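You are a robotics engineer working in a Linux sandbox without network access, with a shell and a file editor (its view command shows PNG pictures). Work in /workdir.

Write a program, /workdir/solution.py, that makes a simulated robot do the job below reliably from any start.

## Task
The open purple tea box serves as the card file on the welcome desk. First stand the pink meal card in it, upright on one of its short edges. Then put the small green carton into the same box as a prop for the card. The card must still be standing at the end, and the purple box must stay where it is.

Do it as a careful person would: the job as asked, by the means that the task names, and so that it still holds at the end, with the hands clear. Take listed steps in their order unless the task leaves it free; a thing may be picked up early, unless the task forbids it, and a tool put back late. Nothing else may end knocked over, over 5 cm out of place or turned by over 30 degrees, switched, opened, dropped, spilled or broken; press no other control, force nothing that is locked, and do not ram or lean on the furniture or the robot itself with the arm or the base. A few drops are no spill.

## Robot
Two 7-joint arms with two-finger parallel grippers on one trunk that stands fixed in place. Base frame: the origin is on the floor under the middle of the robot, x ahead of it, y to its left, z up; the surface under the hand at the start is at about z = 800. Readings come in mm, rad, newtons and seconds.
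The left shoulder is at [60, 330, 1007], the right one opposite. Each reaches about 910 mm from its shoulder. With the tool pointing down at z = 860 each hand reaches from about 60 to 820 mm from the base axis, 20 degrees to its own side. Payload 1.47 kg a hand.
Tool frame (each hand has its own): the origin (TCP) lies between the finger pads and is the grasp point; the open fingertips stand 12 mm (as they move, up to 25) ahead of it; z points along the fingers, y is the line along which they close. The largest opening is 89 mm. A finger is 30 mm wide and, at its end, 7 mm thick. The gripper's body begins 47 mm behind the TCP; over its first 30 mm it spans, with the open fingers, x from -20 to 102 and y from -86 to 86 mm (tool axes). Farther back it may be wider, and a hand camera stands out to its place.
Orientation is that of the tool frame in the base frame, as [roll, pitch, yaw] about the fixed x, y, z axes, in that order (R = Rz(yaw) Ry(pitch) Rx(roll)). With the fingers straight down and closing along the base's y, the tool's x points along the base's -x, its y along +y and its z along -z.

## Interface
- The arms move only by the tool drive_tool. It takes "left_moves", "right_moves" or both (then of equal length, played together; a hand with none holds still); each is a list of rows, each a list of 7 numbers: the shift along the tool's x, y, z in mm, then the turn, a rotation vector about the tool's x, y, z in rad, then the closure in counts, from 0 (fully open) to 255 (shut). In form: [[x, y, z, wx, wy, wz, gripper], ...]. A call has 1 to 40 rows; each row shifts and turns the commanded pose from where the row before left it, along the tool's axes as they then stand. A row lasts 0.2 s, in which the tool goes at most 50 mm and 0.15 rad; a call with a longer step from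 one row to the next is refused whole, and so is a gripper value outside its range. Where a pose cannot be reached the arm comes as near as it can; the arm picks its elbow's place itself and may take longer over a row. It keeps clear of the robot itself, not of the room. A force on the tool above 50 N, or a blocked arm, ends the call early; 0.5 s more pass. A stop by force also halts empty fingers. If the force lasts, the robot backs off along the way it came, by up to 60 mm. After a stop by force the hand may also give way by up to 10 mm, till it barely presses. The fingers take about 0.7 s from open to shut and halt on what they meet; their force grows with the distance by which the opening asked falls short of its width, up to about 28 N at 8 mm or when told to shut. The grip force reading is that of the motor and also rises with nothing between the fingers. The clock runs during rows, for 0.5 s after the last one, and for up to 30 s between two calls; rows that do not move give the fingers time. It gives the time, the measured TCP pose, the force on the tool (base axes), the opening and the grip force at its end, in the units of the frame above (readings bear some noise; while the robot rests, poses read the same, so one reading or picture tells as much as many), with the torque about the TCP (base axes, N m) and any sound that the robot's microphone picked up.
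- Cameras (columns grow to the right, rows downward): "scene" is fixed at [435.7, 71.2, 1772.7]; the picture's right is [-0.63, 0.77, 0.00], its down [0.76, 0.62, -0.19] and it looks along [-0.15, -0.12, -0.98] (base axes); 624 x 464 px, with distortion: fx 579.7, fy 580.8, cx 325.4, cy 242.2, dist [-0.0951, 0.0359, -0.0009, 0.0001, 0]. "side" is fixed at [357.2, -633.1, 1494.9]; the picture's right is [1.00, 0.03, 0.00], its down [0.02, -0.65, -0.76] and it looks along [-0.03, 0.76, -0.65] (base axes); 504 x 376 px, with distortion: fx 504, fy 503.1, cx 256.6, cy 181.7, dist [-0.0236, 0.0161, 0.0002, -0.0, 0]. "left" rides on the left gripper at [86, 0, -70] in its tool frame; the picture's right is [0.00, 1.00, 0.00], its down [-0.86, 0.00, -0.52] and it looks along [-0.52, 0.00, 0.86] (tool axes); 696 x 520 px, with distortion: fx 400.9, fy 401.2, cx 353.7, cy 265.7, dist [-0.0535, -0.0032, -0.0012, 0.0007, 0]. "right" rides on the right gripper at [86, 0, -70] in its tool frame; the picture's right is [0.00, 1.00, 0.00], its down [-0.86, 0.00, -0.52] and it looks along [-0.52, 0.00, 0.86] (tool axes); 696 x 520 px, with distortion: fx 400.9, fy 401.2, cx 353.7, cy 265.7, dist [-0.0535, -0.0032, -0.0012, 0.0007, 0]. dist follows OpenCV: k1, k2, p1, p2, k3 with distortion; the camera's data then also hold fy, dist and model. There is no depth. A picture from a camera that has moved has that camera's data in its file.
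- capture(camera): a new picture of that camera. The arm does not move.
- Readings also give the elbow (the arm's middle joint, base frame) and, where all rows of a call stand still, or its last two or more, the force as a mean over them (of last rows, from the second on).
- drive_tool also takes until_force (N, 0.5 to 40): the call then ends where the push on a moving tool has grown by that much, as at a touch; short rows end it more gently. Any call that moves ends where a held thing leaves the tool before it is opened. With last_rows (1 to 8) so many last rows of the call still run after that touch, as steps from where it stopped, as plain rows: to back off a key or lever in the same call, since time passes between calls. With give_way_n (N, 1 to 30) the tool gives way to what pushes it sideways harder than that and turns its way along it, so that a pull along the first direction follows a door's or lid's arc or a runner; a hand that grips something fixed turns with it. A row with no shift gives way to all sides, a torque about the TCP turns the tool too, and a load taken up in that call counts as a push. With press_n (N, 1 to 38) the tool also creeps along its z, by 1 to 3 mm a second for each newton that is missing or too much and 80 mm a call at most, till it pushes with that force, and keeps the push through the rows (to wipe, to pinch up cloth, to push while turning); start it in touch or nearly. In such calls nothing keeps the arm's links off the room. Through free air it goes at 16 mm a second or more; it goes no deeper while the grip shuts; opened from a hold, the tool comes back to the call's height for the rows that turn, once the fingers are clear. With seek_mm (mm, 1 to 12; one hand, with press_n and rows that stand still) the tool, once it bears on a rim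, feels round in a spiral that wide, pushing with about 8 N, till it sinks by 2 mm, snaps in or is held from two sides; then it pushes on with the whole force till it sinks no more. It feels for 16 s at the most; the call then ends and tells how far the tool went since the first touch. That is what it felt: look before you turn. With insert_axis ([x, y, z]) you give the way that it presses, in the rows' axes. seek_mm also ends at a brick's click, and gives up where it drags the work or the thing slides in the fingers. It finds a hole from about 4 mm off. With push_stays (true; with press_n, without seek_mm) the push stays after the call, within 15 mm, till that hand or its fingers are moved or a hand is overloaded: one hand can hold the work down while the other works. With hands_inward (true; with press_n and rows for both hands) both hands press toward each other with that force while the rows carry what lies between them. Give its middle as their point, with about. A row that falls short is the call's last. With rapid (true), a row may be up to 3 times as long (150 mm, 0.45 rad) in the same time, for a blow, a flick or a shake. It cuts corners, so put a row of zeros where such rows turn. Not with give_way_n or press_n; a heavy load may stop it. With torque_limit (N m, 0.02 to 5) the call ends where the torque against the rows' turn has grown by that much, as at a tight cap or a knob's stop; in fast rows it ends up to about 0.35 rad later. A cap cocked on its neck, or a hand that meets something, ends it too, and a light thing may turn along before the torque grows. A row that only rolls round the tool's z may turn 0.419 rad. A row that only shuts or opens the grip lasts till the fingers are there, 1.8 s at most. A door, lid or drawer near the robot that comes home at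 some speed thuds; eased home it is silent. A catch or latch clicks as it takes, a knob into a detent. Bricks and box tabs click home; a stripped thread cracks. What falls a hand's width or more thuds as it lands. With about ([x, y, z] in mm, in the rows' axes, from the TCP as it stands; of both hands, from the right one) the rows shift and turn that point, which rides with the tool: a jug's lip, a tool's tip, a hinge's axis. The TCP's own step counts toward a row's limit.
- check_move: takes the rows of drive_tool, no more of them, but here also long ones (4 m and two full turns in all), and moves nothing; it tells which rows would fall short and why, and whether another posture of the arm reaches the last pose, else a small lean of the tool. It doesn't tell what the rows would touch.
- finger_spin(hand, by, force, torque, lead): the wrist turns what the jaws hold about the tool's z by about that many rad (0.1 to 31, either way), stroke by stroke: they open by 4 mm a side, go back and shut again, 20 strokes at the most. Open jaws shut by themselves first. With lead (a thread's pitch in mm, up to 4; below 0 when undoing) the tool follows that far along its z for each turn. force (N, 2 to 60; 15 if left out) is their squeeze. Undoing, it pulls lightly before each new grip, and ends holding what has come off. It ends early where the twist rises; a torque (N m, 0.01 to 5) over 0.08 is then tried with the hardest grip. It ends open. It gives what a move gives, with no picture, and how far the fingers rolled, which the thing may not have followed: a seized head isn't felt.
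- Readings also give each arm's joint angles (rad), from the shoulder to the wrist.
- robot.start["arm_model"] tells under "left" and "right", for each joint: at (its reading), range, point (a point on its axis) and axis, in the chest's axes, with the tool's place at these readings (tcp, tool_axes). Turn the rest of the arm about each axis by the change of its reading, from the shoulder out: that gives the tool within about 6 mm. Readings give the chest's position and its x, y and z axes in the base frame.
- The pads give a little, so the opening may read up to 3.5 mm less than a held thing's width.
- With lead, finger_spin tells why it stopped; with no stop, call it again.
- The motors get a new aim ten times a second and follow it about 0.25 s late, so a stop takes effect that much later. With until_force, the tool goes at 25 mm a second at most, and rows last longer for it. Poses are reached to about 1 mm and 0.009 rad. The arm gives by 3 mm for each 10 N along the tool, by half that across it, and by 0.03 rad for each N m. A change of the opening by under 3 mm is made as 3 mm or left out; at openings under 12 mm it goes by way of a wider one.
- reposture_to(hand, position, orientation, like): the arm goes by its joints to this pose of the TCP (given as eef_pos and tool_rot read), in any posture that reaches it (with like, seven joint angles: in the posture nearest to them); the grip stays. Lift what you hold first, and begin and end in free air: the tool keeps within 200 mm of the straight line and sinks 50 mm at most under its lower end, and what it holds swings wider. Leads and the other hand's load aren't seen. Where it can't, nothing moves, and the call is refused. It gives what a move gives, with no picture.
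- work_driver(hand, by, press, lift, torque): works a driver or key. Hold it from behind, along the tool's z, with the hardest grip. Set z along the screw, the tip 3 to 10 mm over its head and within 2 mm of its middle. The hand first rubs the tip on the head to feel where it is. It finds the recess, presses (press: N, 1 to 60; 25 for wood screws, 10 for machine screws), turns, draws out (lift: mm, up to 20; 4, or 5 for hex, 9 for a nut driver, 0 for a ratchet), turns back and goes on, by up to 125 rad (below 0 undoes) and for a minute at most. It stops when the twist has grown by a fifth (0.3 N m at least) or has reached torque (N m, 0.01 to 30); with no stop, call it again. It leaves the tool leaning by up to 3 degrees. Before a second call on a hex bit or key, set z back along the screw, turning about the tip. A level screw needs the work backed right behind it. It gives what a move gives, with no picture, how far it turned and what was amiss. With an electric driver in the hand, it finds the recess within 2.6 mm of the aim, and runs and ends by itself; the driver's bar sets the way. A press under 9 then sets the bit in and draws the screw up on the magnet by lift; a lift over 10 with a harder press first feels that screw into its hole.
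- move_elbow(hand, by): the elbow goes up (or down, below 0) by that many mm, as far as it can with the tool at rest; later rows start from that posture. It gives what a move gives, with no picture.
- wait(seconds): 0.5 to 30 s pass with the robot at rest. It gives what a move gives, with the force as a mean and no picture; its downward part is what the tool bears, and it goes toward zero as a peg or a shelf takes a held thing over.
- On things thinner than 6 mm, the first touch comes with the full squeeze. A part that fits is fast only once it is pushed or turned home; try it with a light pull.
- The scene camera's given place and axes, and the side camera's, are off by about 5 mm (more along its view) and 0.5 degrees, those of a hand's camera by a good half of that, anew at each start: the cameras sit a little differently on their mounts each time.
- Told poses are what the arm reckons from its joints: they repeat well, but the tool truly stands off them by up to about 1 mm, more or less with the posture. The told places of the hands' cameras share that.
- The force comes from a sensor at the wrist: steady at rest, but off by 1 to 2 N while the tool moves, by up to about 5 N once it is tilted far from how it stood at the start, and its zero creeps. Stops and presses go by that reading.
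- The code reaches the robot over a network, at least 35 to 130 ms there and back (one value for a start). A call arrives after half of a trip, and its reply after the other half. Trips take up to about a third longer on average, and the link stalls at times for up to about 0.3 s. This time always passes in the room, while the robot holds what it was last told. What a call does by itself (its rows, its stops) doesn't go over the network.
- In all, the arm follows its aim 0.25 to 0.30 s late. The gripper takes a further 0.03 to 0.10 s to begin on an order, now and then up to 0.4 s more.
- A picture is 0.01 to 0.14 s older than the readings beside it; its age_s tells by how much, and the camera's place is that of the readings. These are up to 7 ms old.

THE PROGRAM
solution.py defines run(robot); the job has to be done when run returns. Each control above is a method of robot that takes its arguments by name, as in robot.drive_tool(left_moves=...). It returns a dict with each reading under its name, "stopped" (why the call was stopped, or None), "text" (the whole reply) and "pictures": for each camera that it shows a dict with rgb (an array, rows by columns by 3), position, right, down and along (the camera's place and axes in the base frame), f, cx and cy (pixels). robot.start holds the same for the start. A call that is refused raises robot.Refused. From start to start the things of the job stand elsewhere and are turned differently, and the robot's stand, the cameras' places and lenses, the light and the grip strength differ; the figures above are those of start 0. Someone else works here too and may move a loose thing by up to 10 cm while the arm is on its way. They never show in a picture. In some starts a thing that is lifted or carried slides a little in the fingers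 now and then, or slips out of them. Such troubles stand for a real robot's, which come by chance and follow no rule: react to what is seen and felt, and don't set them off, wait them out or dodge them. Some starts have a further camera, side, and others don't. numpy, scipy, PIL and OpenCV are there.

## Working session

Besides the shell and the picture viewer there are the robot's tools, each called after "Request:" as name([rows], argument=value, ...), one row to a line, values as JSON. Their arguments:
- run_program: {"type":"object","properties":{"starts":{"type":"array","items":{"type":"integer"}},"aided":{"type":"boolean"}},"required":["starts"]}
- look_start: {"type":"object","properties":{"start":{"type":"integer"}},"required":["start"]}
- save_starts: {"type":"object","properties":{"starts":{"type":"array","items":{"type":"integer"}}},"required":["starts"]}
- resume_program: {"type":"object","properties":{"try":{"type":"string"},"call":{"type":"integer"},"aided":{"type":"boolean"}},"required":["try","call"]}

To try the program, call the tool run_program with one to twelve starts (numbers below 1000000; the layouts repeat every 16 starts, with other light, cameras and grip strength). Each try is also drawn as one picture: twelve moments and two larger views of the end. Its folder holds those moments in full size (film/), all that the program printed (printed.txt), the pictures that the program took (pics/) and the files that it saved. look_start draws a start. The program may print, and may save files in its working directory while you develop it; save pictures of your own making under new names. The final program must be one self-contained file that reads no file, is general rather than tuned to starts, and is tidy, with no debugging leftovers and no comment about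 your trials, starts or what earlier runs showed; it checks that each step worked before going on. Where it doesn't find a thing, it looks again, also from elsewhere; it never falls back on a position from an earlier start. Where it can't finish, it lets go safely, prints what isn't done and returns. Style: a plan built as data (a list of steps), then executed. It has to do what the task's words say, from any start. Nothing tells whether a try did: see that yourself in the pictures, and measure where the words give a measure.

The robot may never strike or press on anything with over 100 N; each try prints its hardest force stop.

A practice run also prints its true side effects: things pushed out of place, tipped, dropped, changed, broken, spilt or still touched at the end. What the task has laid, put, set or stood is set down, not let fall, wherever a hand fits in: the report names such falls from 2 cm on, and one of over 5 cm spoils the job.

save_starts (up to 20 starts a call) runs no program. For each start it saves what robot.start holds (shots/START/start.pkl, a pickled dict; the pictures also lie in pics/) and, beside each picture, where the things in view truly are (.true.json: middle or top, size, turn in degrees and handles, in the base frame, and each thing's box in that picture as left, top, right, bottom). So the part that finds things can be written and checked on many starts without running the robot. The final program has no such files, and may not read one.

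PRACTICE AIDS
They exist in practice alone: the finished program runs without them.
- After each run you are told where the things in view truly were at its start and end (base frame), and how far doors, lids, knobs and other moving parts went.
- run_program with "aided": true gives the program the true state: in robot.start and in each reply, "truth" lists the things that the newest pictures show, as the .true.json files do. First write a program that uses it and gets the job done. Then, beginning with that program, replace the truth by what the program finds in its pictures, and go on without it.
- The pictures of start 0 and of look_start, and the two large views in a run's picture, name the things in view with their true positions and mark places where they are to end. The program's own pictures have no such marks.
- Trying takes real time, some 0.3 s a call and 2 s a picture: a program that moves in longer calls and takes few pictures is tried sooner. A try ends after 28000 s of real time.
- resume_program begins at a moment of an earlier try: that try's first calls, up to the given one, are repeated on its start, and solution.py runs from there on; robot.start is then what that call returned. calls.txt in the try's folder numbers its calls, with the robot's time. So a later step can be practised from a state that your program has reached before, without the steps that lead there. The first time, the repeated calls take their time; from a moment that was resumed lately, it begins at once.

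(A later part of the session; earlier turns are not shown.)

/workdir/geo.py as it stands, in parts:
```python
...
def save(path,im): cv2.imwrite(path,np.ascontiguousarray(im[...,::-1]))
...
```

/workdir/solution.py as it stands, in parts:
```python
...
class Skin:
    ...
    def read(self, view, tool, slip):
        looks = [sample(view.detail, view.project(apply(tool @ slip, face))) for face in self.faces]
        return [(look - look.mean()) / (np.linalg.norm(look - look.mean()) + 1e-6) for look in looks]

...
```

Request:
run_program(starts=[108,109,110,111,112,113,114,115,116,117,118,119])

```text
start 108: the program ran to its end; ended at 256 s after 210 calls; force stops 0; side effects: none; picture: runs/057_start108/film.png
truly, at the start (base frame, mm): meal card middle [455.0, 135.0, 801.0], turned -64.0 degrees; tea box top [567.0, -85.0, 803.0], turned -104.0 degrees; stock cube box middle [519.0, -241.0, 836.0], turned 141.0 degrees; tea box middle [567.0, -85.0, 839.0], turned -104.0 degrees; ticket tray middle [400.0, -413.0, 810.0], turned -90.0 degrees; meal ticket printer print button middle [678.0, -405.0, 888.0], slid to -0.0 (shut 0.0, open 4.0); rubber stamp middle [580.0, 147.0, 839.0], turned -90.0 degrees; guest counter count button middle [740.0, -178.0, 863.0], slid to -0.0 (shut 0.0, open 4.0); sanitiser pump middle [764.0, 40.0, 964.0], slid to -0.0 (shut 0.0, open 13.0); guest counter reset button middle [740.0, -136.0, 863.0], slid to -0.0 (shut 0.0, open 4.0)
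truly, at the end (base frame, mm): meal card middle [539.0, -98.0, 866.0], turned -14.0 degrees; tea box top [567.0, -85.0, 803.0], turned -104.0 degrees; stock cube box middle [570.0, -72.0, 839.0], turned 76.0 degrees; tea box middle [567.0, -85.0, 839.0], turned -104.0 degrees; ticket tray middle [400.0, -413.0, 810.0], turned -90.0 degrees; coin middle [420.0, 400.0, 805.0], turned 90.0 degrees; coin dish middle [420.0, 400.0, 804.0], turned -90.0 degrees; coin middle [420.0, 350.0, 805.0], turned 90.0 degrees; meal ticket printer print button middle [678.0, -405.0, 888.0], slid to -0.0 (shut 0.0, open 4.0)
truly, parts that move: meal ticket printer print button slides from 0 (shut) to 4 (open) mm: -0 at the start, -0 to -0 on the way, -0 at the end; guest counter count button slides from 0 (shut) to 4 (open) mm: -0 at the start, -0 to -0 on the way, -0 at the end; sanitiser pump slides from 0 (shut) to 13 (open) mm: -0 at the start, -0 to -0 on the way, -0 at the end; guest counter reset button slides from 0 (shut) to 4 (open) mm: -0 at the start, -0 to -0 on the way, -0 at the end; top welcome desk drawer slides from 0 (shut) to 468 (open) mm: 0 at the start, 0 to 0 on the way, 0 at the end; meal ticket printer lid turns from 0 (shut) to 100 (open) degrees: -0 at the start, -0 to -0 on the way, -0 at the end
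The card stands in the box, and the carton props it.

start 109: the program ran to its end; ended at 268 s after 206 calls; force stops 0; side effects: none; picture: runs/057_start109/film.png
truly, at the start (base frame, mm): meal card middle [374.0, 254.0, 801.0], turned 85.0 degrees; tea box top [569.0, 114.0, 803.0], turned -178.0 degrees; stock cube box middle [487.0, -5.0, 836.0], turned -123.0 degrees; tea box middle [569.0, 114.0, 839.0], turned -178.0 degrees; ticket tray middle [350.0, -235.0, 810.0], turned -90.0 degrees; sanitiser pump middle [714.0, 90.0, 964.0], slid to -0.0 (shut 0.0, open 13.0); coin middle [370.0, 400.0, 805.0], turned 90.0 degrees; guest counter reset button middle [690.0, -86.0, 863.0], slid to -0.0 (shut 0.0, open 4.0); guest counter count button middle [690.0, -128.0, 863.0], slid to -0.0 (shut 0.0, open 4.0); rubber stamp middle [530.0, 325.0, 839.0], turned -90.0 degrees; coin middle [370.0, 450.0, 805.0], turned 90.0 degrees; coin dish middle [370.0, 450.0, 804.0], turned -90.0 degrees; coin middle [370.0, 500.0, 805.0], turned 90.0 degrees; meal ticket printer print button middle [628.0, -355.0, 888.0], slid to -0.0 (shut 0.0, open 4.0); sanitiser bottle middle [730.0, 90.0, 869.0], turned -90.0 degrees
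truly, at the end (base frame, mm): meal card middle [589.0, 140.0, 866.0], turned -88.0 degrees; tea box top [569.0, 114.0, 803.0], turned -178.0 degrees; stock cube box middle [557.0, 117.0, 839.0], turned 3.0 degrees; tea box middle [569.0, 114.0, 839.0], turned -178.0 degrees; coin middle [370.0, 450.0, 805.0], turned 90.0 degrees; coin middle [370.0, 500.0, 805.0], turned 90.0 degrees; coin dish middle [370.0, 450.0, 804.0], turned -90.0 degrees; coin middle [370.0, 400.0, 805.0], turned 90.0 degrees; ticket tray middle [350.0, -235.0, 810.0], turned -90.0 degrees; rubber stamp middle [530.0, 325.0, 839.0], turned -90.0 degrees; meal ticket printer print button middle [628.0, -355.0, 888.0], slid to -0.0 (shut 0.0, open 4.0)
truly, parts that move: sanitiser pump slides from 0 (shut) to 13 (open) mm: -0 at the start, -0 to -0 on the way, -0 at the end; guest counter reset button slides from 0 (shut) to 4 (open) mm: -0 at the start, -0 to -0 on the way, -0 at the end; guest counter count button slides from 0 (shut) to 4 (open) mm: -0 at the start, -0 to -0 on the way, -0 at the end; meal ticket printer print button slides from 0 (shut) to 4 (open) mm: -0 at the start, -0 to -0 on the way, -0 at the end; top welcome desk drawer slides from 0 (shut) to 468 (open) mm: 0 at the start, 0 to 0 on the way, 0 at the end; meal ticket printer lid turns from 0 (shut) to 100 (open) degrees: -0 at the start, -0 to -0 on the way, -0 at the end; middle welcome desk drawer slides from 0 (shut) to 468 (open) mm: 0 at the start, 0 to 0 on the way, 0 at the end
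The card stands in the box, and the carton props it.

start 110: the program ran to its end; ended at 320 s after 246 calls; force stops 2, the hardest at 50 N; side effects: none; picture: runs/057_start110/film.png
truly, at the start (base frame, mm): meal card middle [402.0, 138.0, 801.0], turned -51.0 degrees; tea box top [556.0, -48.0, 803.0], turned 63.0 degrees; stock cube box middle [417.0, -201.0, 836.0], turned -66.0 degrees; tea box middle [556.0, -48.0, 839.0], turned 63.0 degrees; rubber stamp middle [530.0, 193.0, 839.0], turned -90.0 degrees; sanitiser pump middle [714.0, 90.0, 964.0], slid to -0.0 (shut 0.0, open 13.0); ticket tray middle [350.0, -367.0, 810.0], turned -90.0 degrees
truly, at the end (base frame, mm): meal card middle [525.0, -53.0, 866.0], turned -27.0 degrees; tea box top [556.0, -48.0, 803.0], turned 63.0 degrees; stock cube box middle [560.0, -31.0, 839.0], turned -118.0 degrees; tea box middle [556.0, -48.0, 839.0], turned 63.0 degrees; coin middle [370.0, 450.0, 805.0], turned 90.0 degrees; coin middle [370.0, 500.0, 805.0], turned 90.0 degrees; coin dish middle [370.0, 450.0, 804.0], turned -90.0 degrees; coin middle [370.0, 400.0, 805.0], turned 90.0 degrees; ticket tray middle [350.0, -367.0, 810.0], turned -90.0 degrees; meal ticket printer print button middle [628.0, -355.0, 888.0], slid to -0.0 (shut 0.0, open 4.0)
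truly, parts that move: sanitiser pump slides from 0 (shut) to 13 (open) mm: -0 at the start, -0 to -0 on the way, -0 at the end; meal ticket printer print button slides from 0 (shut) to 4 (open) mm: -0 at the start, -0 to -0 on the way, -0 at the end; guest counter reset button slides from 0 (shut) to 4 (open) mm: -0 at the start, -0 to -0 on the way, -0 at the end; top welcome desk drawer slides from 0 (shut) to 468 (open) mm: 0 at the start, 0 to 0 on the way, 0 at the end; guest counter count button slides from 0 (shut) to 4 (open) mm: -0 at the start, -0 to -0 on the way, -0 at the end; meal ticket printer lid turns from 0 (shut) to 100 (open) degrees: -0 at the start, -0 to -0 on the way, -0 at the end; middle welcome desk drawer slides from 0 (shut) to 468 (open) mm: 0 at the start, 0 to 0 on the way, 0 at the end; right welcome desk door turns from 0 (shut) to 108 (open) degrees: 0 at the start, 0 to 0 on the way, 0 at the end
The card stands in the box, and the carton props it.

start 111: the program ran to its end; ended at 242 s after 191 calls; force stops 0; side effects: none; picture: runs/057_start111/film.png
truly, at the start (base frame, mm): meal card middle [330.0, -22.0, 801.0], turned 40.0 degrees; stock cube box middle [366.0, -145.0, 836.0], turned 107.0 degrees; tea box middle [578.0, -70.0, 839.0], turned -75.0 degrees; rubber stamp middle [530.0, 134.0, 839.0], turned -90.0 degrees; sanitiser pump middle [714.0, 90.0, 964.0], slid to -0.0 (shut 0.0, open 13.0); ticket tray middle [350.0, -426.0, 810.0], turned -90.0 degrees; meal ticket printer print button middle [628.0, -355.0, 888.0], slid to -0.0 (shut 0.0, open 4.0)
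truly, at the end (base frame, mm): meal card middle [559.0, -96.0, 866.0], turned 15.0 degrees; tea box top [578.0, -70.0, 803.0], turned -75.0 degrees; stock cube box middle [571.0, -58.0, 839.0], turned 106.0 degrees; tea box middle [578.0, -70.0, 839.0], turned -75.0 degrees; ticket tray middle [350.0, -426.0, 810.0], turned -90.0 degrees; coin middle [370.0, 450.0, 805.0], turned 90.0 degrees; coin middle [370.0, 500.0, 805.0], turned 90.0 degrees; coin dish middle [370.0, 450.0, 804.0], turned -90.0 degrees; coin middle [370.0, 400.0, 805.0], turned 90.0 degrees; meal ticket printer print button middle [628.0, -355.0, 888.0], slid to -0.0 (shut 0.0, open 4.0)
truly, parts that move: sanitiser pump slides from 0 (shut) to 13 (open) mm: -0 at the start, -0 to -0 on the way, -0 at the end; meal ticket printer print button slides from 0 (shut) to 4 (open) mm: -0 at the start, -0 to -0 on the way, -0 at the end; guest counter reset button slides from 0 (shut) to 4 (open) mm: -0 at the start, -0 to -0 on the way, -0 at the end; guest counter count button slides from 0 (shut) to 4 (open) mm: -0 at the start, -0 to -0 on the way, -0 at the end; top welcome desk drawer slides from 0 (shut) to 468 (open) mm: 0 at the start, 0 to 0 on the way, 0 at the end; meal ticket printer lid turns from 0 (shut) to 100 (open) degrees: -0 at the start, -0 to -0 on the way, -0 at the end
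The card stands in the box, and the carton props it.

start 112: the program ran to its end; ended at 287 s after 225 calls; force stops 0; side effects: none; picture: runs/057_start112/film.png
truly, at the start (base frame, mm): meal card middle [316.0, 28.0, 801.0], turned -72.0 degrees; tea box top [531.0, 0.0, 803.0], turned 35.0 degrees; stock cube box middle [459.0, -173.0, 836.0], turned -44.0 degrees; tea box middle [531.0, 0.0, 839.0], turned 35.0 degrees; ticket tray middle [312.0, -380.0, 810.0], turned -90.0 degrees; rubber stamp middle [492.0, 180.0, 839.0], turned -90.0 degrees; sanitiser pump middle [714.0, 40.0, 964.0], slid to -0.0 (shut 0.0, open 13.0); guest counter count button middle [690.0, -178.0, 863.0], slid to -0.0 (shut 0.0, open 4.0); guest counter reset button middle [690.0, -136.0, 863.0], slid to -0.0 (shut 0.0, open 4.0); coin middle [370.0, 350.0, 805.0], turned 90.0 degrees
truly, at the end (base frame, mm): meal card middle [502.0, 10.0, 866.0], turned -55.0 degrees; stock cube box middle [542.0, 8.0, 839.0], turned -145.0 degrees; tea box middle [531.0, 0.0, 839.0], turned 35.0 degrees; coin middle [370.0, 450.0, 805.0], turned 90.0 degrees; ticket tray middle [312.0, -380.0, 810.0], turned -90.0 degrees; coin middle [370.0, 400.0, 805.0], turned 90.0 degrees; coin dish middle [370.0, 400.0, 804.0], turned -90.0 degrees; coin middle [370.0, 350.0, 805.0], turned 90.0 degrees; meal ticket printer print button middle [628.0, -405.0, 888.0], slid to -0.0 (shut 0.0, open 4.0)
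truly, parts that move: sanitiser pump slides from 0 (shut) to 13 (open) mm: -0 at the start, -0 to -0 on the way, -0 at the end; guest counter count button slides from 0 (shut) to 4 (open) mm: -0 at the start, -0 to -0 on the way, -0 at the end; guest counter reset button slides from 0 (shut) to 4 (open) mm: -0 at the start, -0 to -0 on the way, -0 at the end; top welcome desk drawer slides from 0 (shut) to 468 (open) mm: 0 at the start, 0 to 0 on the way, 0 at the end; meal ticket printer lid turns from 0 (shut) to 100 (open) degrees: -0 at the start, -0 to -0 on the way, -0 at the end; right welcome desk door turns from 0 (shut) to 108 (open) degrees: 0 at the start, 0 to 0 on the way, 0 at the end; meal ticket printer print button slides from 0 (shut) to 4 (open) mm: -0 at the start, -0 to -0 on the way, -0 at the end
The card stands in the box, and the carton props it.

start 113: the program ran to its end; ended at 267 s after 213 calls; force stops 0; side effects: none; picture: runs/057_start113/film.png
truly, at the start (base frame, mm): meal card middle [336.0, 91.0, 801.0], turned -178.0 degrees; tea box top [595.0, 54.0, 803.0], turned 179.0 degrees; stock cube box middle [385.0, -20.0, 836.0], turned 110.0 degrees; tea box middle [595.0, 54.0, 839.0], turned 179.0 degrees; ticket tray middle [350.0, -246.0, 810.0], turned -90.0 degrees; coin middle [370.0, 350.0, 805.0], turned 90.0 degrees; rubber stamp middle [530.0, 314.0, 839.0], turned -90.0 degrees; sanitiser pump middle [714.0, 40.0, 964.0], slid to -0.0 (shut 0.0, open 13.0); coin middle [370.0, 400.0, 805.0], turned 90.0 degrees; coin dish middle [370.0, 400.0, 804.0], turned -90.0 degrees; guest counter reset button middle [690.0, -136.0, 863.0], slid to -0.0 (shut 0.0, open 4.0); guest counter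 count button middle [690.0, -178.0, 863.0], slid to -0.0 (shut 0.0, open 4.0)
truly, at the end (base frame, mm): meal card middle [613.0, 29.0, 866.0], turned -92.0 degrees; tea box top [595.0, 54.0, 803.0], turned 178.0 degrees; stock cube box middle [578.0, 55.0, 839.0], turned 179.0 degrees; tea box middle [595.0, 54.0, 839.0], turned 178.0 degrees; coin middle [370.0, 450.0, 805.0], turned 90.0 degrees; coin middle [370.0, 400.0, 805.0], turned 90.0 degrees; coin dish middle [370.0, 400.0, 804.0], turned -90.0 degrees; coin middle [370.0, 350.0, 805.0], turned 90.0 degrees; ticket tray middle [350.0, -246.0, 810.0], turned -90.0 degrees; rubber stamp middle [530.0, 314.0, 839.0], turned -90.0 degrees; meal ticket printer print button middle [628.0, -405.0, 888.0], slid to -0.0 (shut 0.0, open 4.0)
truly, parts that move: sanitiser pump slides from 0 (shut) to 13 (open) mm: -0 at the start, -0 to -0 on the way, -0 at the end; guest counter reset button slides from 0 (shut) to 4 (open) mm: -0 at the start, -0 to -0 on the way, -0 at the end; guest counter count button slides from 0 (shut) to 4 (open) mm: -0 at the start, -0 to -0 on the way, -0 at the end; meal ticket printer print button slides from 0 (shut) to 4 (open) mm: -0 at the start, -0 to -0 on the way, -0 at the end; top welcome desk drawer slides from 0 (shut) to 468 (open) mm: 0 at the start, 0 to 0 on the way, 0 at the end; middle welcome desk drawer slides from 0 (shut) to 468 (open) mm: 0 at the start, 0 to 0 on the way, 0 at the end; meal ticket printer lid turns from 0 (shut) to 100 (open) degrees: -0 at the start, -0 to -0 on the way, -0 at the end
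The card stands in the box, and the carton props it.

start 114: the program ran to its end; ended at 256 s after 207 calls; force stops 0; side effects: none; picture: runs/057_start114/film.png
truly, at the start (base frame, mm): meal card middle [404.0, 126.0, 801.0], turned -84.0 degrees; stock cube box middle [458.0, -122.0, 836.0], turned 18.0 degrees; tea box middle [527.0, 102.0, 839.0], turned -72.0 degrees; ticket tray middle [350.0, -249.0, 810.0], turned -90.0 degrees; rubber stamp middle [530.0, 311.0, 839.0], turned -90.0 degrees; sanitiser pump middle [714.0, 90.0, 964.0], slid to -0.0 (shut 0.0, open 13.0); coin middle [370.0, 400.0, 805.0], turned 90.0 degrees; guest counter reset button middle [690.0, -86.0, 863.0], slid to -0.0 (shut 0.0, open 4.0); guest counter count button middle [690.0, -128.0, 863.0], slid to -0.0 (shut 0.0, open 4.0); coin middle [370.0, 450.0, 805.0], turned 90.0 degrees
truly, at the end (base frame, mm): meal card middle [543.0, 131.0, 866.0], turned 18.0 degrees; stock cube box middle [531.0, 92.0, 839.0], turned 108.0 degrees; tea box middle [527.0, 102.0, 839.0], turned -72.0 degrees; coin middle [370.0, 450.0, 805.0], turned 90.0 degrees; coin middle [370.0, 500.0, 805.0], turned 90.0 degrees; coin dish middle [370.0, 450.0, 804.0], turned -90.0 degrees; coin middle [370.0, 400.0, 805.0], turned 90.0 degrees; ticket tray middle [350.0, -249.0, 810.0], turned -90.0 degrees; rubber stamp middle [530.0, 311.0, 839.0], turned -90.0 degrees; meal ticket printer print button middle [628.0, -355.0, 888.0], slid to -0.0 (shut 0.0, open 4.0)
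truly, parts that move: sanitiser pump slides from 0 (shut) to 13 (open) mm: -0 at the start, -0 to -0 on the way, -0 at the end; guest counter reset button slides from 0 (shut) to 4 (open) mm: -0 at the start, -0 to -0 on the way, -0 at the end; guest counter count button slides from 0 (shut) to 4 (open) mm: -0 at the start, -0 to -0 on the way, -0 at the end; meal ticket printer print button slides from 0 (shut) to 4 (open) mm: -0 at the start, -0 to -0 on the way, -0 at the end; top welcome desk drawer slides from 0 (shut) to 468 (open) mm: 0 at the start, 0 to 0 on the way, 0 at the end; meal ticket printer lid turns from 0 (shut) to 100 (open) degrees: -0 at the start, -0 to -0 on the way, -0 at the end
The card stands in the box, and the carton props it.

start 115: the program ran to its end; ended at 249 s after 210 calls; force stops 0; side effects: none; picture: runs/057_start115/film.png
truly, at the start (base frame, mm): meal card middle [376.0, 58.0, 801.0], turned 26.0 degrees; tea box top [562.0, 28.0, 803.0], turned -94.0 degrees; stock cube box middle [494.0, -159.0, 836.0], turned 36.0 degrees; tea box middle [562.0, 28.0, 839.0], turned -94.0 degrees; rubber stamp middle [580.0, 251.0, 839.0], turned -90.0 degrees; ticket tray middle [400.0, -309.0, 810.0], turned -90.0 degrees; coin middle [420.0, 450.0, 805.0], turned 90.0 degrees; sanitiser pump middle [764.0, 140.0, 964.0], slid to -0.0 (shut 0.0, open 13.0); coin middle [420.0, 500.0, 805.0], turned 90.0 degrees; coin dish middle [420.0, 500.0, 804.0], turned -90.0 degrees
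truly, at the end (base frame, mm): meal card middle [538.0, 48.0, 866.0], turned -4.0 degrees; tea box top [562.0, 28.0, 803.0], turned -94.0 degrees; stock cube box middle [558.0, 15.0, 839.0], turned 86.0 degrees; tea box middle [562.0, 28.0, 839.0], turned -94.0 degrees; coin middle [420.0, 450.0, 805.0], turned 90.0 degrees; coin middle [420.0, 500.0, 805.0], turned 90.0 degrees; coin dish middle [420.0, 500.0, 804.0], turned -90.0 degrees; coin middle [420.0, 550.0, 805.0], turned 90.0 degrees; ticket tray middle [400.0, -309.0, 810.0], turned -90.0 degrees
truly, parts that move: sanitiser pump slides from 0 (shut) to 13 (open) mm: -0 at the start, -0 to -0 on the way, -0 at the end; guest counter reset button slides from 0 (shut) to 4 (open) mm: -0 at the start, -0 to -0 on the way, -0 at the end; guest counter count button slides from 0 (shut) to 4 (open) mm: -0 at the start, -0 to -0 on the way, -0 at the end; top welcome desk drawer slides from 0 (shut) to 468 (open) mm: 0 at the start, 0 to 0 on the way, 0 at the end; meal ticket printer print button slides from 0 (shut) to 4 (open) mm: -0 at the start, -0 to -0 on the way, -0 at the end; meal ticket printer lid turns from 0 (shut) to 100 (open) degrees: -0 at the start, -0 to -0 on the way, -0 at the end
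The card stands in the box, and the carton props it.

start 116: the program ran to its end; ended at 259 s after 207 calls; force stops 0; side effects: none; picture: runs/057_start116/film.png
truly, at the start (base frame, mm): meal card middle [392.0, 149.0, 801.0], turned 118.0 degrees; tea box top [540.0, 130.0, 803.0], turned 112.0 degrees; stock cube box middle [521.0, -123.0, 836.0], turned -23.0 degrees; tea box middle [540.0, 130.0, 839.0], turned 112.0 degrees; sanitiser pump middle [764.0, 90.0, 964.0], slid to -0.0 (shut 0.0, open 13.0); guest counter reset button middle [740.0, -86.0, 863.0], slid to -0.0 (shut 0.0, open 4.0); ticket tray middle [400.0, -277.0, 810.0], turned -90.0 degrees; guest counter count button middle [740.0, -128.0, 863.0], slid to -0.0 (shut 0.0, open 4.0); coin middle [420.0, 400.0, 805.0], turned 90.0 degrees; rubber stamp middle [580.0, 283.0, 839.0], turned -90.0 degrees; meal ticket printer print button middle [678.0, -355.0, 888.0], slid to -0.0 (shut 0.0, open 4.0)
truly, at the end (base frame, mm): meal card middle [509.0, 138.0, 866.0], turned -158.0 degrees; stock cube box middle [542.0, 116.0, 839.0], turned -69.0 degrees; tea box middle [539.0, 130.0, 839.0], turned 112.0 degrees; coin middle [420.0, 450.0, 805.0], turned 90.0 degrees; coin middle [420.0, 500.0, 805.0], turned 90.0 degrees; coin dish middle [420.0, 450.0, 804.0], turned -90.0 degrees; coin middle [420.0, 400.0, 805.0], turned 90.0 degrees; ticket tray middle [400.0, -277.0, 810.0], turned -90.0 degrees; rubber stamp middle [580.0, 283.0, 839.0], turned -90.0 degrees
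truly, parts that move: sanitiser pump slides from 0 (shut) to 13 (open) mm: -0 at the start, -0 to -0 on the way, -0 at the end; guest counter reset button slides from 0 (shut) to 4 (open) mm: -0 at the start, -0 to -0 on the way, -0 at the end; guest counter count button slides from 0 (shut) to 4 (open) mm: -0 at the start, -0 to -0 on the way, -0 at the end; meal ticket printer print button slides from 0 (shut) to 4 (open) mm: -0 at the start, -0 to -0 on the way, -0 at the end; top welcome desk drawer slides from 0 (shut) to 468 (open) mm: 0 at the start, 0 to 0 on the way, 0 at the end; meal ticket printer lid turns from 0 (shut) to 100 (open) degrees: -0 at the start, -0 to -0 on the way, -0 at the end
The card stands in the box, and the carton props it.

start 117: the program ran to its end; ended at 236 s after 205 calls; force stops 0; side effects: none; picture: runs/057_start117/film.png
truly, at the start (base frame, mm): meal card middle [380.0, 171.0, 801.0], turned 7.0 degrees; tea box top [574.0, 107.0, 803.0], turned 70.0 degrees; stock cube box middle [439.0, -19.0, 836.0], turned -80.0 degrees; tea box middle [574.0, 107.0, 839.0], turned 70.0 degrees; coin middle [370.0, 400.0, 805.0], turned 90.0 degrees; rubber stamp middle [530.0, 360.0, 839.0], turned -90.0 degrees; ticket tray middle [350.0, -200.0, 810.0], turned -90.0 degrees; coin middle [370.0, 450.0, 805.0], turned 90.0 degrees; coin dish middle [370.0, 450.0, 804.0], turned -90.0 degrees; coin middle [370.0, 500.0, 805.0], turned 90.0 degrees; guest counter reset button middle [690.0, -86.0, 863.0], slid to -0.0 (shut 0.0, open 4.0); guest counter count button middle [690.0, -128.0, 863.0], slid to -0.0 (shut 0.0, open 4.0); sanitiser pump middle [714.0, 90.0, 964.0], slid to -0.0 (shut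 0.0, open 13.0); meal ticket printer print button middle [628.0, -355.0, 888.0], slid to -0.0 (shut 0.0, open 4.0)
truly, at the end (base frame, mm): meal card middle [558.0, 136.0, 866.0], turned -20.0 degrees; stock cube box middle [568.0, 97.0, 839.0], turned -110.0 degrees; tea box middle [574.0, 107.0, 839.0], turned 70.0 degrees; coin middle [370.0, 450.0, 805.0], turned 90.0 degrees; coin middle [370.0, 500.0, 805.0], turned 90.0 degrees; coin dish middle [370.0, 450.0, 804.0], turned -90.0 degrees; coin middle [370.0, 400.0, 805.0], turned 90.0 degrees; rubber stamp middle [530.0, 360.0, 839.0], turned -90.0 degrees; meal ticket printer print button middle [628.0, -355.0, 888.0], slid to -0.0 (shut 0.0, open 4.0); ticket tray middle [350.0, -200.0, 810.0], turned -90.0 degrees
truly, parts that move: guest counter reset button slides from 0 (shut) to 4 (open) mm: -0 at the start, -0 to -0 on the way, -0 at the end; guest counter count button slides from 0 (shut) to 4 (open) mm: -0 at the start, -0 to -0 on the way, -0 at the end; sanitiser pump slides from 0 (shut) to 13 (open) mm: -0 at the start, -0 to -0 on the way, -0 at the end; meal ticket printer print button slides from 0 (shut) to 4 (open) mm: -0 at the start, -0 to -0 on the way, -0 at the end; top welcome desk drawer slides from 0 (shut) to 468 (open) mm: 0 at the start, 0 to 0 on the way, 0 at the end; meal ticket printer lid turns from 0 (shut) to 100 (open) degrees: -0 at the start, -0 to -0 on the way, -0 at the end
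The card stands in the box, and the carton props it.

start 118: the program ran to its end; ended at 275 s after 213 calls; force stops 0; side effects: none; picture: runs/057_start118/film.png
truly, at the start (base frame, mm): meal card middle [392.0, 227.0, 801.0], turned 174.0 degrees; stock cube box middle [446.0, -45.0, 836.0], turned -83.0 degrees; tea box middle [526.0, 120.0, 839.0], turned -98.0 degrees; ticket tray middle [400.0, -319.0, 810.0], turned -90.0 degrees; meal ticket printer print button middle [678.0, -305.0, 888.0], slid to -0.0 (shut 0.0, open 4.0); rubber stamp middle [580.0, 241.0, 839.0], turned -90.0 degrees; coin middle [420.0, 450.0, 805.0], turned 90.0 degrees; guest counter count button middle [740.0, -78.0, 863.0], slid to -0.0 (shut 0.0, open 4.0); guest counter reset button middle [740.0, -36.0, 863.0], slid to -0.0 (shut 0.0, open 4.0)
truly, at the end (base frame, mm): meal card middle [503.0, 142.0, 866.0], turned 173.0 degrees; stock cube box middle [521.0, 108.0, 839.0], turned 82.0 degrees; tea box middle [525.0, 120.0, 839.0], turned -97.0 degrees; coin middle [420.0, 450.0, 805.0], turned 90.0 degrees; coin middle [420.0, 500.0, 805.0], turned 90.0 degrees; coin dish middle [420.0, 500.0, 804.0], turned -90.0 degrees; coin middle [420.0, 550.0, 805.0], turned 90.0 degrees; ticket tray middle [400.0, -319.0, 810.0], turned -90.0 degrees
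truly, parts that move: meal ticket printer print button slides from 0 (shut) to 4 (open) mm: -0 at the start, -0 to -0 on the way, -0 at the end; guest counter count button slides from 0 (shut) to 4 (open) mm: -0 at the start, -0 to -0 on the way, -0 at the end; guest counter reset button slides from 0 (shut) to 4 (open) mm: -0 at the start, -0 to -0 on the way, -0 at the end; sanitiser pump slides from 0 (shut) to 13 (open) mm: -0 at the start, -0 to -0 on the way, -0 at the end; top welcome desk drawer slides from 0 (shut) to 468 (open) mm: 0 at the start, 0 to 0 on the way, 0 at the end; meal ticket printer lid turns from 0 (shut) to 100 (open) degrees: -0 at the start, -0 to -0 on the way, -0 at the end; middle welcome desk drawer slides from 0 (shut) to 468 (open) mm: 0 at the start, 0 to 0 on the way, 0 at the end
The card stands in the box, and the carton props it.

start 119: the program ran to its end; ended at 237 s after 202 calls; force stops 0; side effects: none; picture: runs/057_start119/film.png
truly, at the start (base frame, mm): meal card middle [293.0, 99.0, 801.0], turned -86.0 degrees; tea box top [525.0, 68.0, 803.0], turned 127.0 degrees; stock cube box middle [437.0, -53.0, 836.0], turned -21.0 degrees; tea box middle [525.0, 68.0, 839.0], turned 127.0 degrees; rubber stamp middle [530.0, 211.0, 839.0], turned -90.0 degrees; coin middle [370.0, 300.0, 805.0], turned 90.0 degrees; coin middle [370.0, 350.0, 805.0], turned 90.0 degrees; coin dish middle [370.0, 350.0, 804.0], turned -90.0 degrees; coin middle [370.0, 400.0, 805.0], turned 90.0 degrees; sanitiser pump middle [714.0, -10.0, 964.0], slid to -0.0 (shut 0.0, open 13.0)
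truly, at the end (base frame, mm): meal card middle [493.0, 69.0, 866.0], turned -143.0 degrees; stock cube box middle [528.0, 56.0, 839.0], turned -52.0 degrees; tea box middle [525.0, 68.0, 839.0], turned 127.0 degrees; coin middle [370.0, 400.0, 805.0], turned 90.0 degrees; ticket tray middle [350.0, -349.0, 810.0], turned -90.0 degrees; coin middle [370.0, 350.0, 805.0], turned 90.0 degrees; coin dish middle [370.0, 350.0, 804.0], turned -90.0 degrees; coin middle [370.0, 300.0, 805.0], turned 90.0 degrees; meal ticket printer print button middle [628.0, -455.0, 888.0], slid to -0.0 (shut 0.0, open 4.0)
truly, parts that move: sanitiser pump slides from 0 (shut) to 13 (open) mm: -0 at the start, -0 to -0 on the way, -0 at the end; meal ticket printer print button slides from 0 (shut) to 4 (open) mm: -0 at the start, -0 to -0 on the way, -0 at the end; top welcome desk drawer slides from 0 (shut) to 468 (open) mm: 0 at the start, 0 to 0 on the way, 0 at the end; guest counter reset button slides from 0 (shut) to 4 (open) mm: -0 at the start, -0 to -0 on the way, -0 at the end; guest counter count button slides from 0 (shut) to 4 (open) mm: -0 at the start, -0 to -0 on the way, -0 at the end; meal ticket printer lid turns from 0 (shut) to 100 (open) degrees: -0 at the start, -0 to -0 on the way, -0 at the end
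The card stands in the box, and the carton props it.
```

```bash
cd /workdir && md5sum solution.py && wc -l solution.py && python -c "import ast;ast.parse(open('solution.py').read());print('ok')" && grep -nE "open\(|np\.load|imwrite|pickle|truth|np\.save" solution.py; ls runs | grep ^057; for d in runs/057_*; do echo "== $d"; cat $d/printed.txt; done; ls runs/057_start110; cat runs/057_start110/calls.txt | cut -c1-220
```

```text
da15dc7a03a0a7cc0f3b80082436278c  solution.py
1632 solution.py
ok
057_start108
057_start109
057_start110
057_start111
057_start112
057_start113
057_start114
057_start115
057_start116
057_start117
057_start118
057_start119
== runs/057_start108
The card stands in the box, and the carton props it.
== runs/057_start109
The card stands in the box, and the carton props it.
== runs/057_start110
The card stands in the box, and the carton props it.
== runs/057_start111
The card stands in the box, and the carton props it.
== runs/057_start112
The card stands in the box, and the carton props it.
== runs/057_start113
The card stands in the box, and the carton props it.
== runs/057_start114
The card stands in the box, and the carton props it.
== runs/057_start115
The card stands in the box, and the carton props it.
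== runs/057_start116
The card stands in the box, and the carton props it.
== runs/057_start117
The card stands in the box, and the carton props it.
== runs/057_start118
The card stands in the box, and the carton props it.
== runs/057_start119
The card stands in the box, and the carton props it.
calls.txt
film
film.png
pics
printed.txt
solution.py
1 0.1 s check_move
2 2.7 s drive_tool
3 2.8 s check_move
4 5.4 s drive_tool
5 5.4 s capture
6 5.6 s capture
7 5.8 s capture
8 5.9 s capture
9 6.1 s check_move
10 10.1 s drive_tool
11 10.2 s capture
12 10.4 s check_move
13 12.4 s drive_tool
14 12.5 s capture
15 12.7 s check_move
16 15.8 s drive_tool
17 15.9 s check_move
18 18.4 s drive_tool
19 18.5 s capture
20 18.6 s check_move
21 19.7 s drive_tool
22 19.8 s check_move
23 22.8 s drive_tool
24 22.9 s check_move
25 24.4 s drive_tool
26 24.5 s capture
27 24.8 s capture
28 25.0 s capture
29 25.1 s check_move
30 26.0 s drive_tool
31 26.1 s check_move
32 28.7 s drive_tool
33 28.8 s capture
34 29.0 s check_move
35 32.2 s drive_tool
36 32.3 s capture
37 32.7 s check_move
38 35.3 s drive_tool
39 36.6 s reposture_to
40 36.7 s check_move
41 39.4 s drive_tool
42 39.4 s capture
43 39.6 s check_move
44 41.7 s drive_tool
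45 41.8 s capture
46 42.0 s check_move
47 45.0 s drive_tool
48 45.1 s check_move
49 47.6 s drive_tool
50 47.7 s capture
51 47.9 s check_move
52 48.9 s drive_tool
53 49.0 s check_move
54 52.0 s drive_tool
55 52.1 s check_move
56 53.6 s drive_tool
57 53.6 s capture
58 54.0 s check_move
59 54.9 s drive_tool
60 54.9 s check_move
61 56.2 s drive_tool
62 56.3 s capture
63 56.5 s capture
64 56.6 s capture
65 56.8 s check_move
66 59.0 s drive_tool
67 59.1 s capture
68 59.3 s check_move
69 62.5 s drive_tool
70 62.6 s capture
71 63.3 s check_move
72 67.3 s drive_tool
73 68.8 s reposture_to
74 68.9 s check_move
75 72.3 s drive_tool
76 72.4 s capture
77 75.0 s check_move
78 77.0 s drive_tool
79 77.1 s capture
80 77.3 s check_move
81 80.5 s drive_tool
82 80.6 s capture
83 80.9 s capture
84 81.1 s capture
85 91.6 s check_move
86 95.3 s drive_tool
87 95.4 s check_move
88 99.7 s drive_tool
89 99.8 s capture
90 100.0 s check_move
91 104.3 s drive_tool
92 106.0 s drive_tool
93 107.7 s drive_tool
94 108.9 s drive_tool
95 109.0 s check_move
96 111.1 s drive_tool
97 111.1 s check_move
98 112.2 s drive_tool
99 112.3 s capture
100 112.5 s check_move
101 115.7 s drive_tool
102 115.8 s capture
103 116.1 s capture
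104 116.2 s capture
105 122.3 s check_move
106 125.1 s drive_tool
107 125.2 s check_move
108 129.6 s drive_tool
109 129.7 s capture
110 129.9 s check_move
111 134.2 s drive_tool
112 136.0 s drive_tool
113 137.4 s drive_tool
114 138.7 s drive_tool
115 138.7 s check_move
116 140.8 s drive_tool
117 140.9 s check_move
118 141.9 s drive_tool
119 142.0 s capture
120 142.2 s check_move
121 145.4 s drive_tool
122 145.5 s capture
123 145.8 s capture
124 146.0 s capture
125 151.6 s check_move
126 154.4 s drive_tool
127 154.5 s check_move
128 158.9 s drive_tool
129 159.0 s capture
130 159.2 s check_move
131 163.4 s drive_tool
132 165.2 s drive_tool
133 173.6 s drive_tool
134 174.9 s drive_tool
135 175.0 s check_move
136 177.0 s drive_tool
137 177.1 s check_move
138 177.9 s drive_tool
139 178.0 s capture
140 178.2 s check_move
141 181.4 s drive_tool
142 181.5 s capture
143 181.8 s capture
144 181.9 s capture
145 182.7 s check_move
146 184.3 s drive_tool
147 184.4 s check_move
148 188.8 s drive_tool
149 188.9 s capture
150 189.1 s check_move
151 192.8 s drive_tool
152 194.5 s drive_tool
153 200.6 s drive_tool
154 201.8 s drive_tool
155 201.9 s check_move
156 204.0 s drive_tool
157 204.1 s check_move
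158 205.4 s drive_tool
159 205.5 s capture
160 205.7 s check_move
161 209.0 s drive_tool
162 209.0 s capture
163 209.3 s capture
164 209.5 s capture
165 210.2 s check_move
166 212.5 s drive_tool
167 212.6 s check_move
168 214.6 s drive_tool
169 214.7 s check_move
170 220.5 s drive_tool
171 220.6 s capture
172 220.8 s check_move
173 224.5 s drive_tool
174 226.8 s drive_tool
175 228.2 s drive_tool
176 229.4 s drive_tool
177 229.5 s check_move
178 231.4 s drive_tool
179 231.4 s check_move
180 232.9 s drive_tool
181 233.0 s check_move
182 235.2 s drive_tool
183 235.3 s check_move
184 240.0 s drive_tool
185 240.9 s move_elbow
186 242.2 s check_move
187 245.5 s drive_tool
188 245.6 s capture
189 245.8 s check_move
190 246.6 s drive_tool
191 254.1 s drive_tool
192 256.9 s drive_tool
193 258.2 s drive_tool
194 258.3 s check_move
195 259.9 s drive_tool
196 260.0 s check_move
197 261.0 s drive_tool
198 261.1 s check_move
199 263.4 s drive_tool
200 263.4 s capture
201 263.6 s check_move
202 267.2 s drive_tool
203 267.3 s capture
204 267.8 s check_move
205 269.8 s drive_tool
206 269.9 s capture
207 270.1 s check_move
208 273.3 s drive_tool
209 273.4 s capture
210 274.6 s check_move
211 276.1 s drive_tool
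212 276.1 s check_move
213 279.6 s drive_tool
214 279.6 s capture
215 279.9 s check_move
216 281.7 s drive_tool
217 283.6 s drive_tool
218 284.8 s drive_tool
219 285.9 s drive_tool
220 287.1 s drive_tool
221 287.2 s capture
222 287.4 s check_move
223 290.0 s drive_tool
224 290.1 s check_move
225 292.3 s drive_tool
226 292.3 s capture
227 293.3 s check_move
228 296.0 s drive_tool
229 296.1 s capture
230 297.0 s check_move
231 297.9 s drive_tool
232 302.6 s drive_tool
233 303.8 s drive_tool
234 303.9 s check_move
235 305.9 s drive_tool
236 306.0 s check_move
237 307.2 s drive_tool
238 307.3 s check_move
239 309.6 s drive_tool
240 309.8 s capture
241 309.9 s check_move
242 313.6 s drive_tool
243 313.7 s capture
244 314.2 s check_move
245 318.2 s drive_tool
246 319.5 s reposture_to
```

View /workdir/runs/057_start110/film.png

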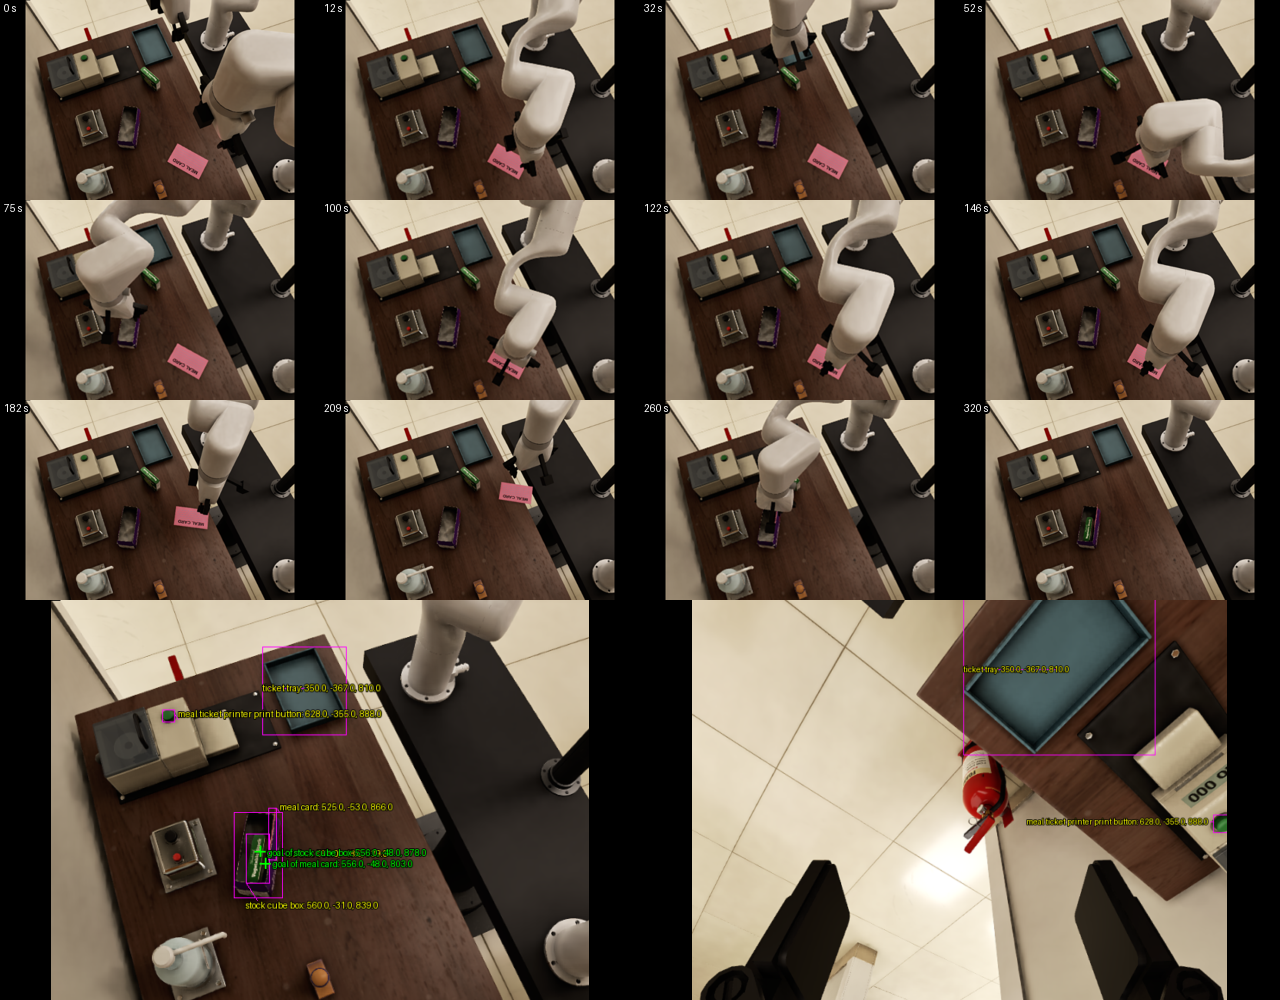

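```bash
cd /workdir && cmp solution.py runs/057_start110/solution.py && echo same; python - <<'E'
import glob
from PIL import Image, ImageDraw
ds=sorted(glob.glob('runs/057_*'))
W,H=464,347
m=Image.new('RGB',(W*4,H*3))
for i,d in enumerate(ds):
    p=sorted(glob.glob(d+'/pics/*.png'))[-1]
    print(p)
    im=Image.open(p).convert('RGB').resize((W,H))
    ImageDraw.Draw(im).text((4,4),d[-3:],fill=(255,255,0))
    m.paste(im,((i%4)*W,(i//4)*H))
m.save('/tmp/final_057_last.png')
E
```

```text
same
runs/057_start108/pics/235_right.png
runs/057_start109/pics/233_left.png
runs/057_start110/pics/275_right.png
runs/057_start111/pics/216_right.png
runs/057_start112/pics/251_right.png
runs/057_start113/pics/239_left.png
runs/057_start114/pics/233_left.png
runs/057_start115/pics/235_left.png
runs/057_start116/pics/232_left.png
runs/057_start117/pics/227_left.png
runs/057_start118/pics/238_left.png
runs/057_start119/pics/225_left.png
```

View /tmp/final_057_last.png

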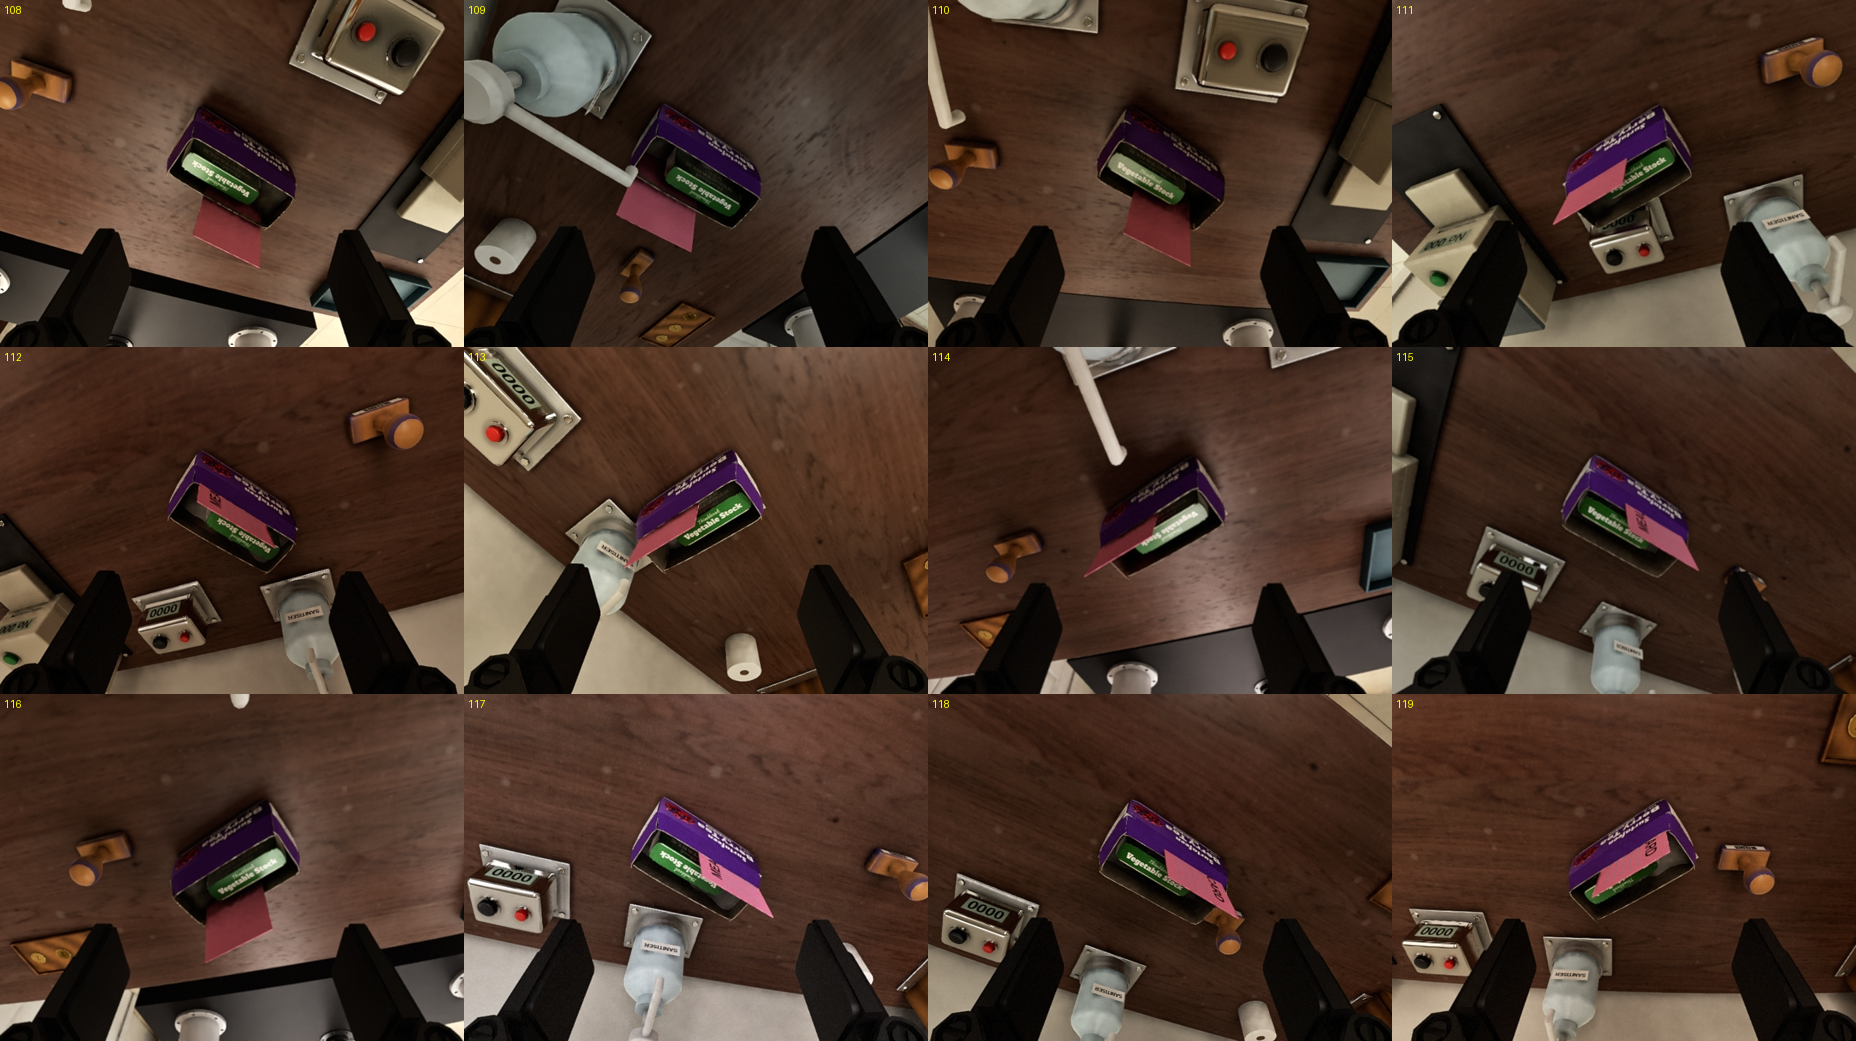

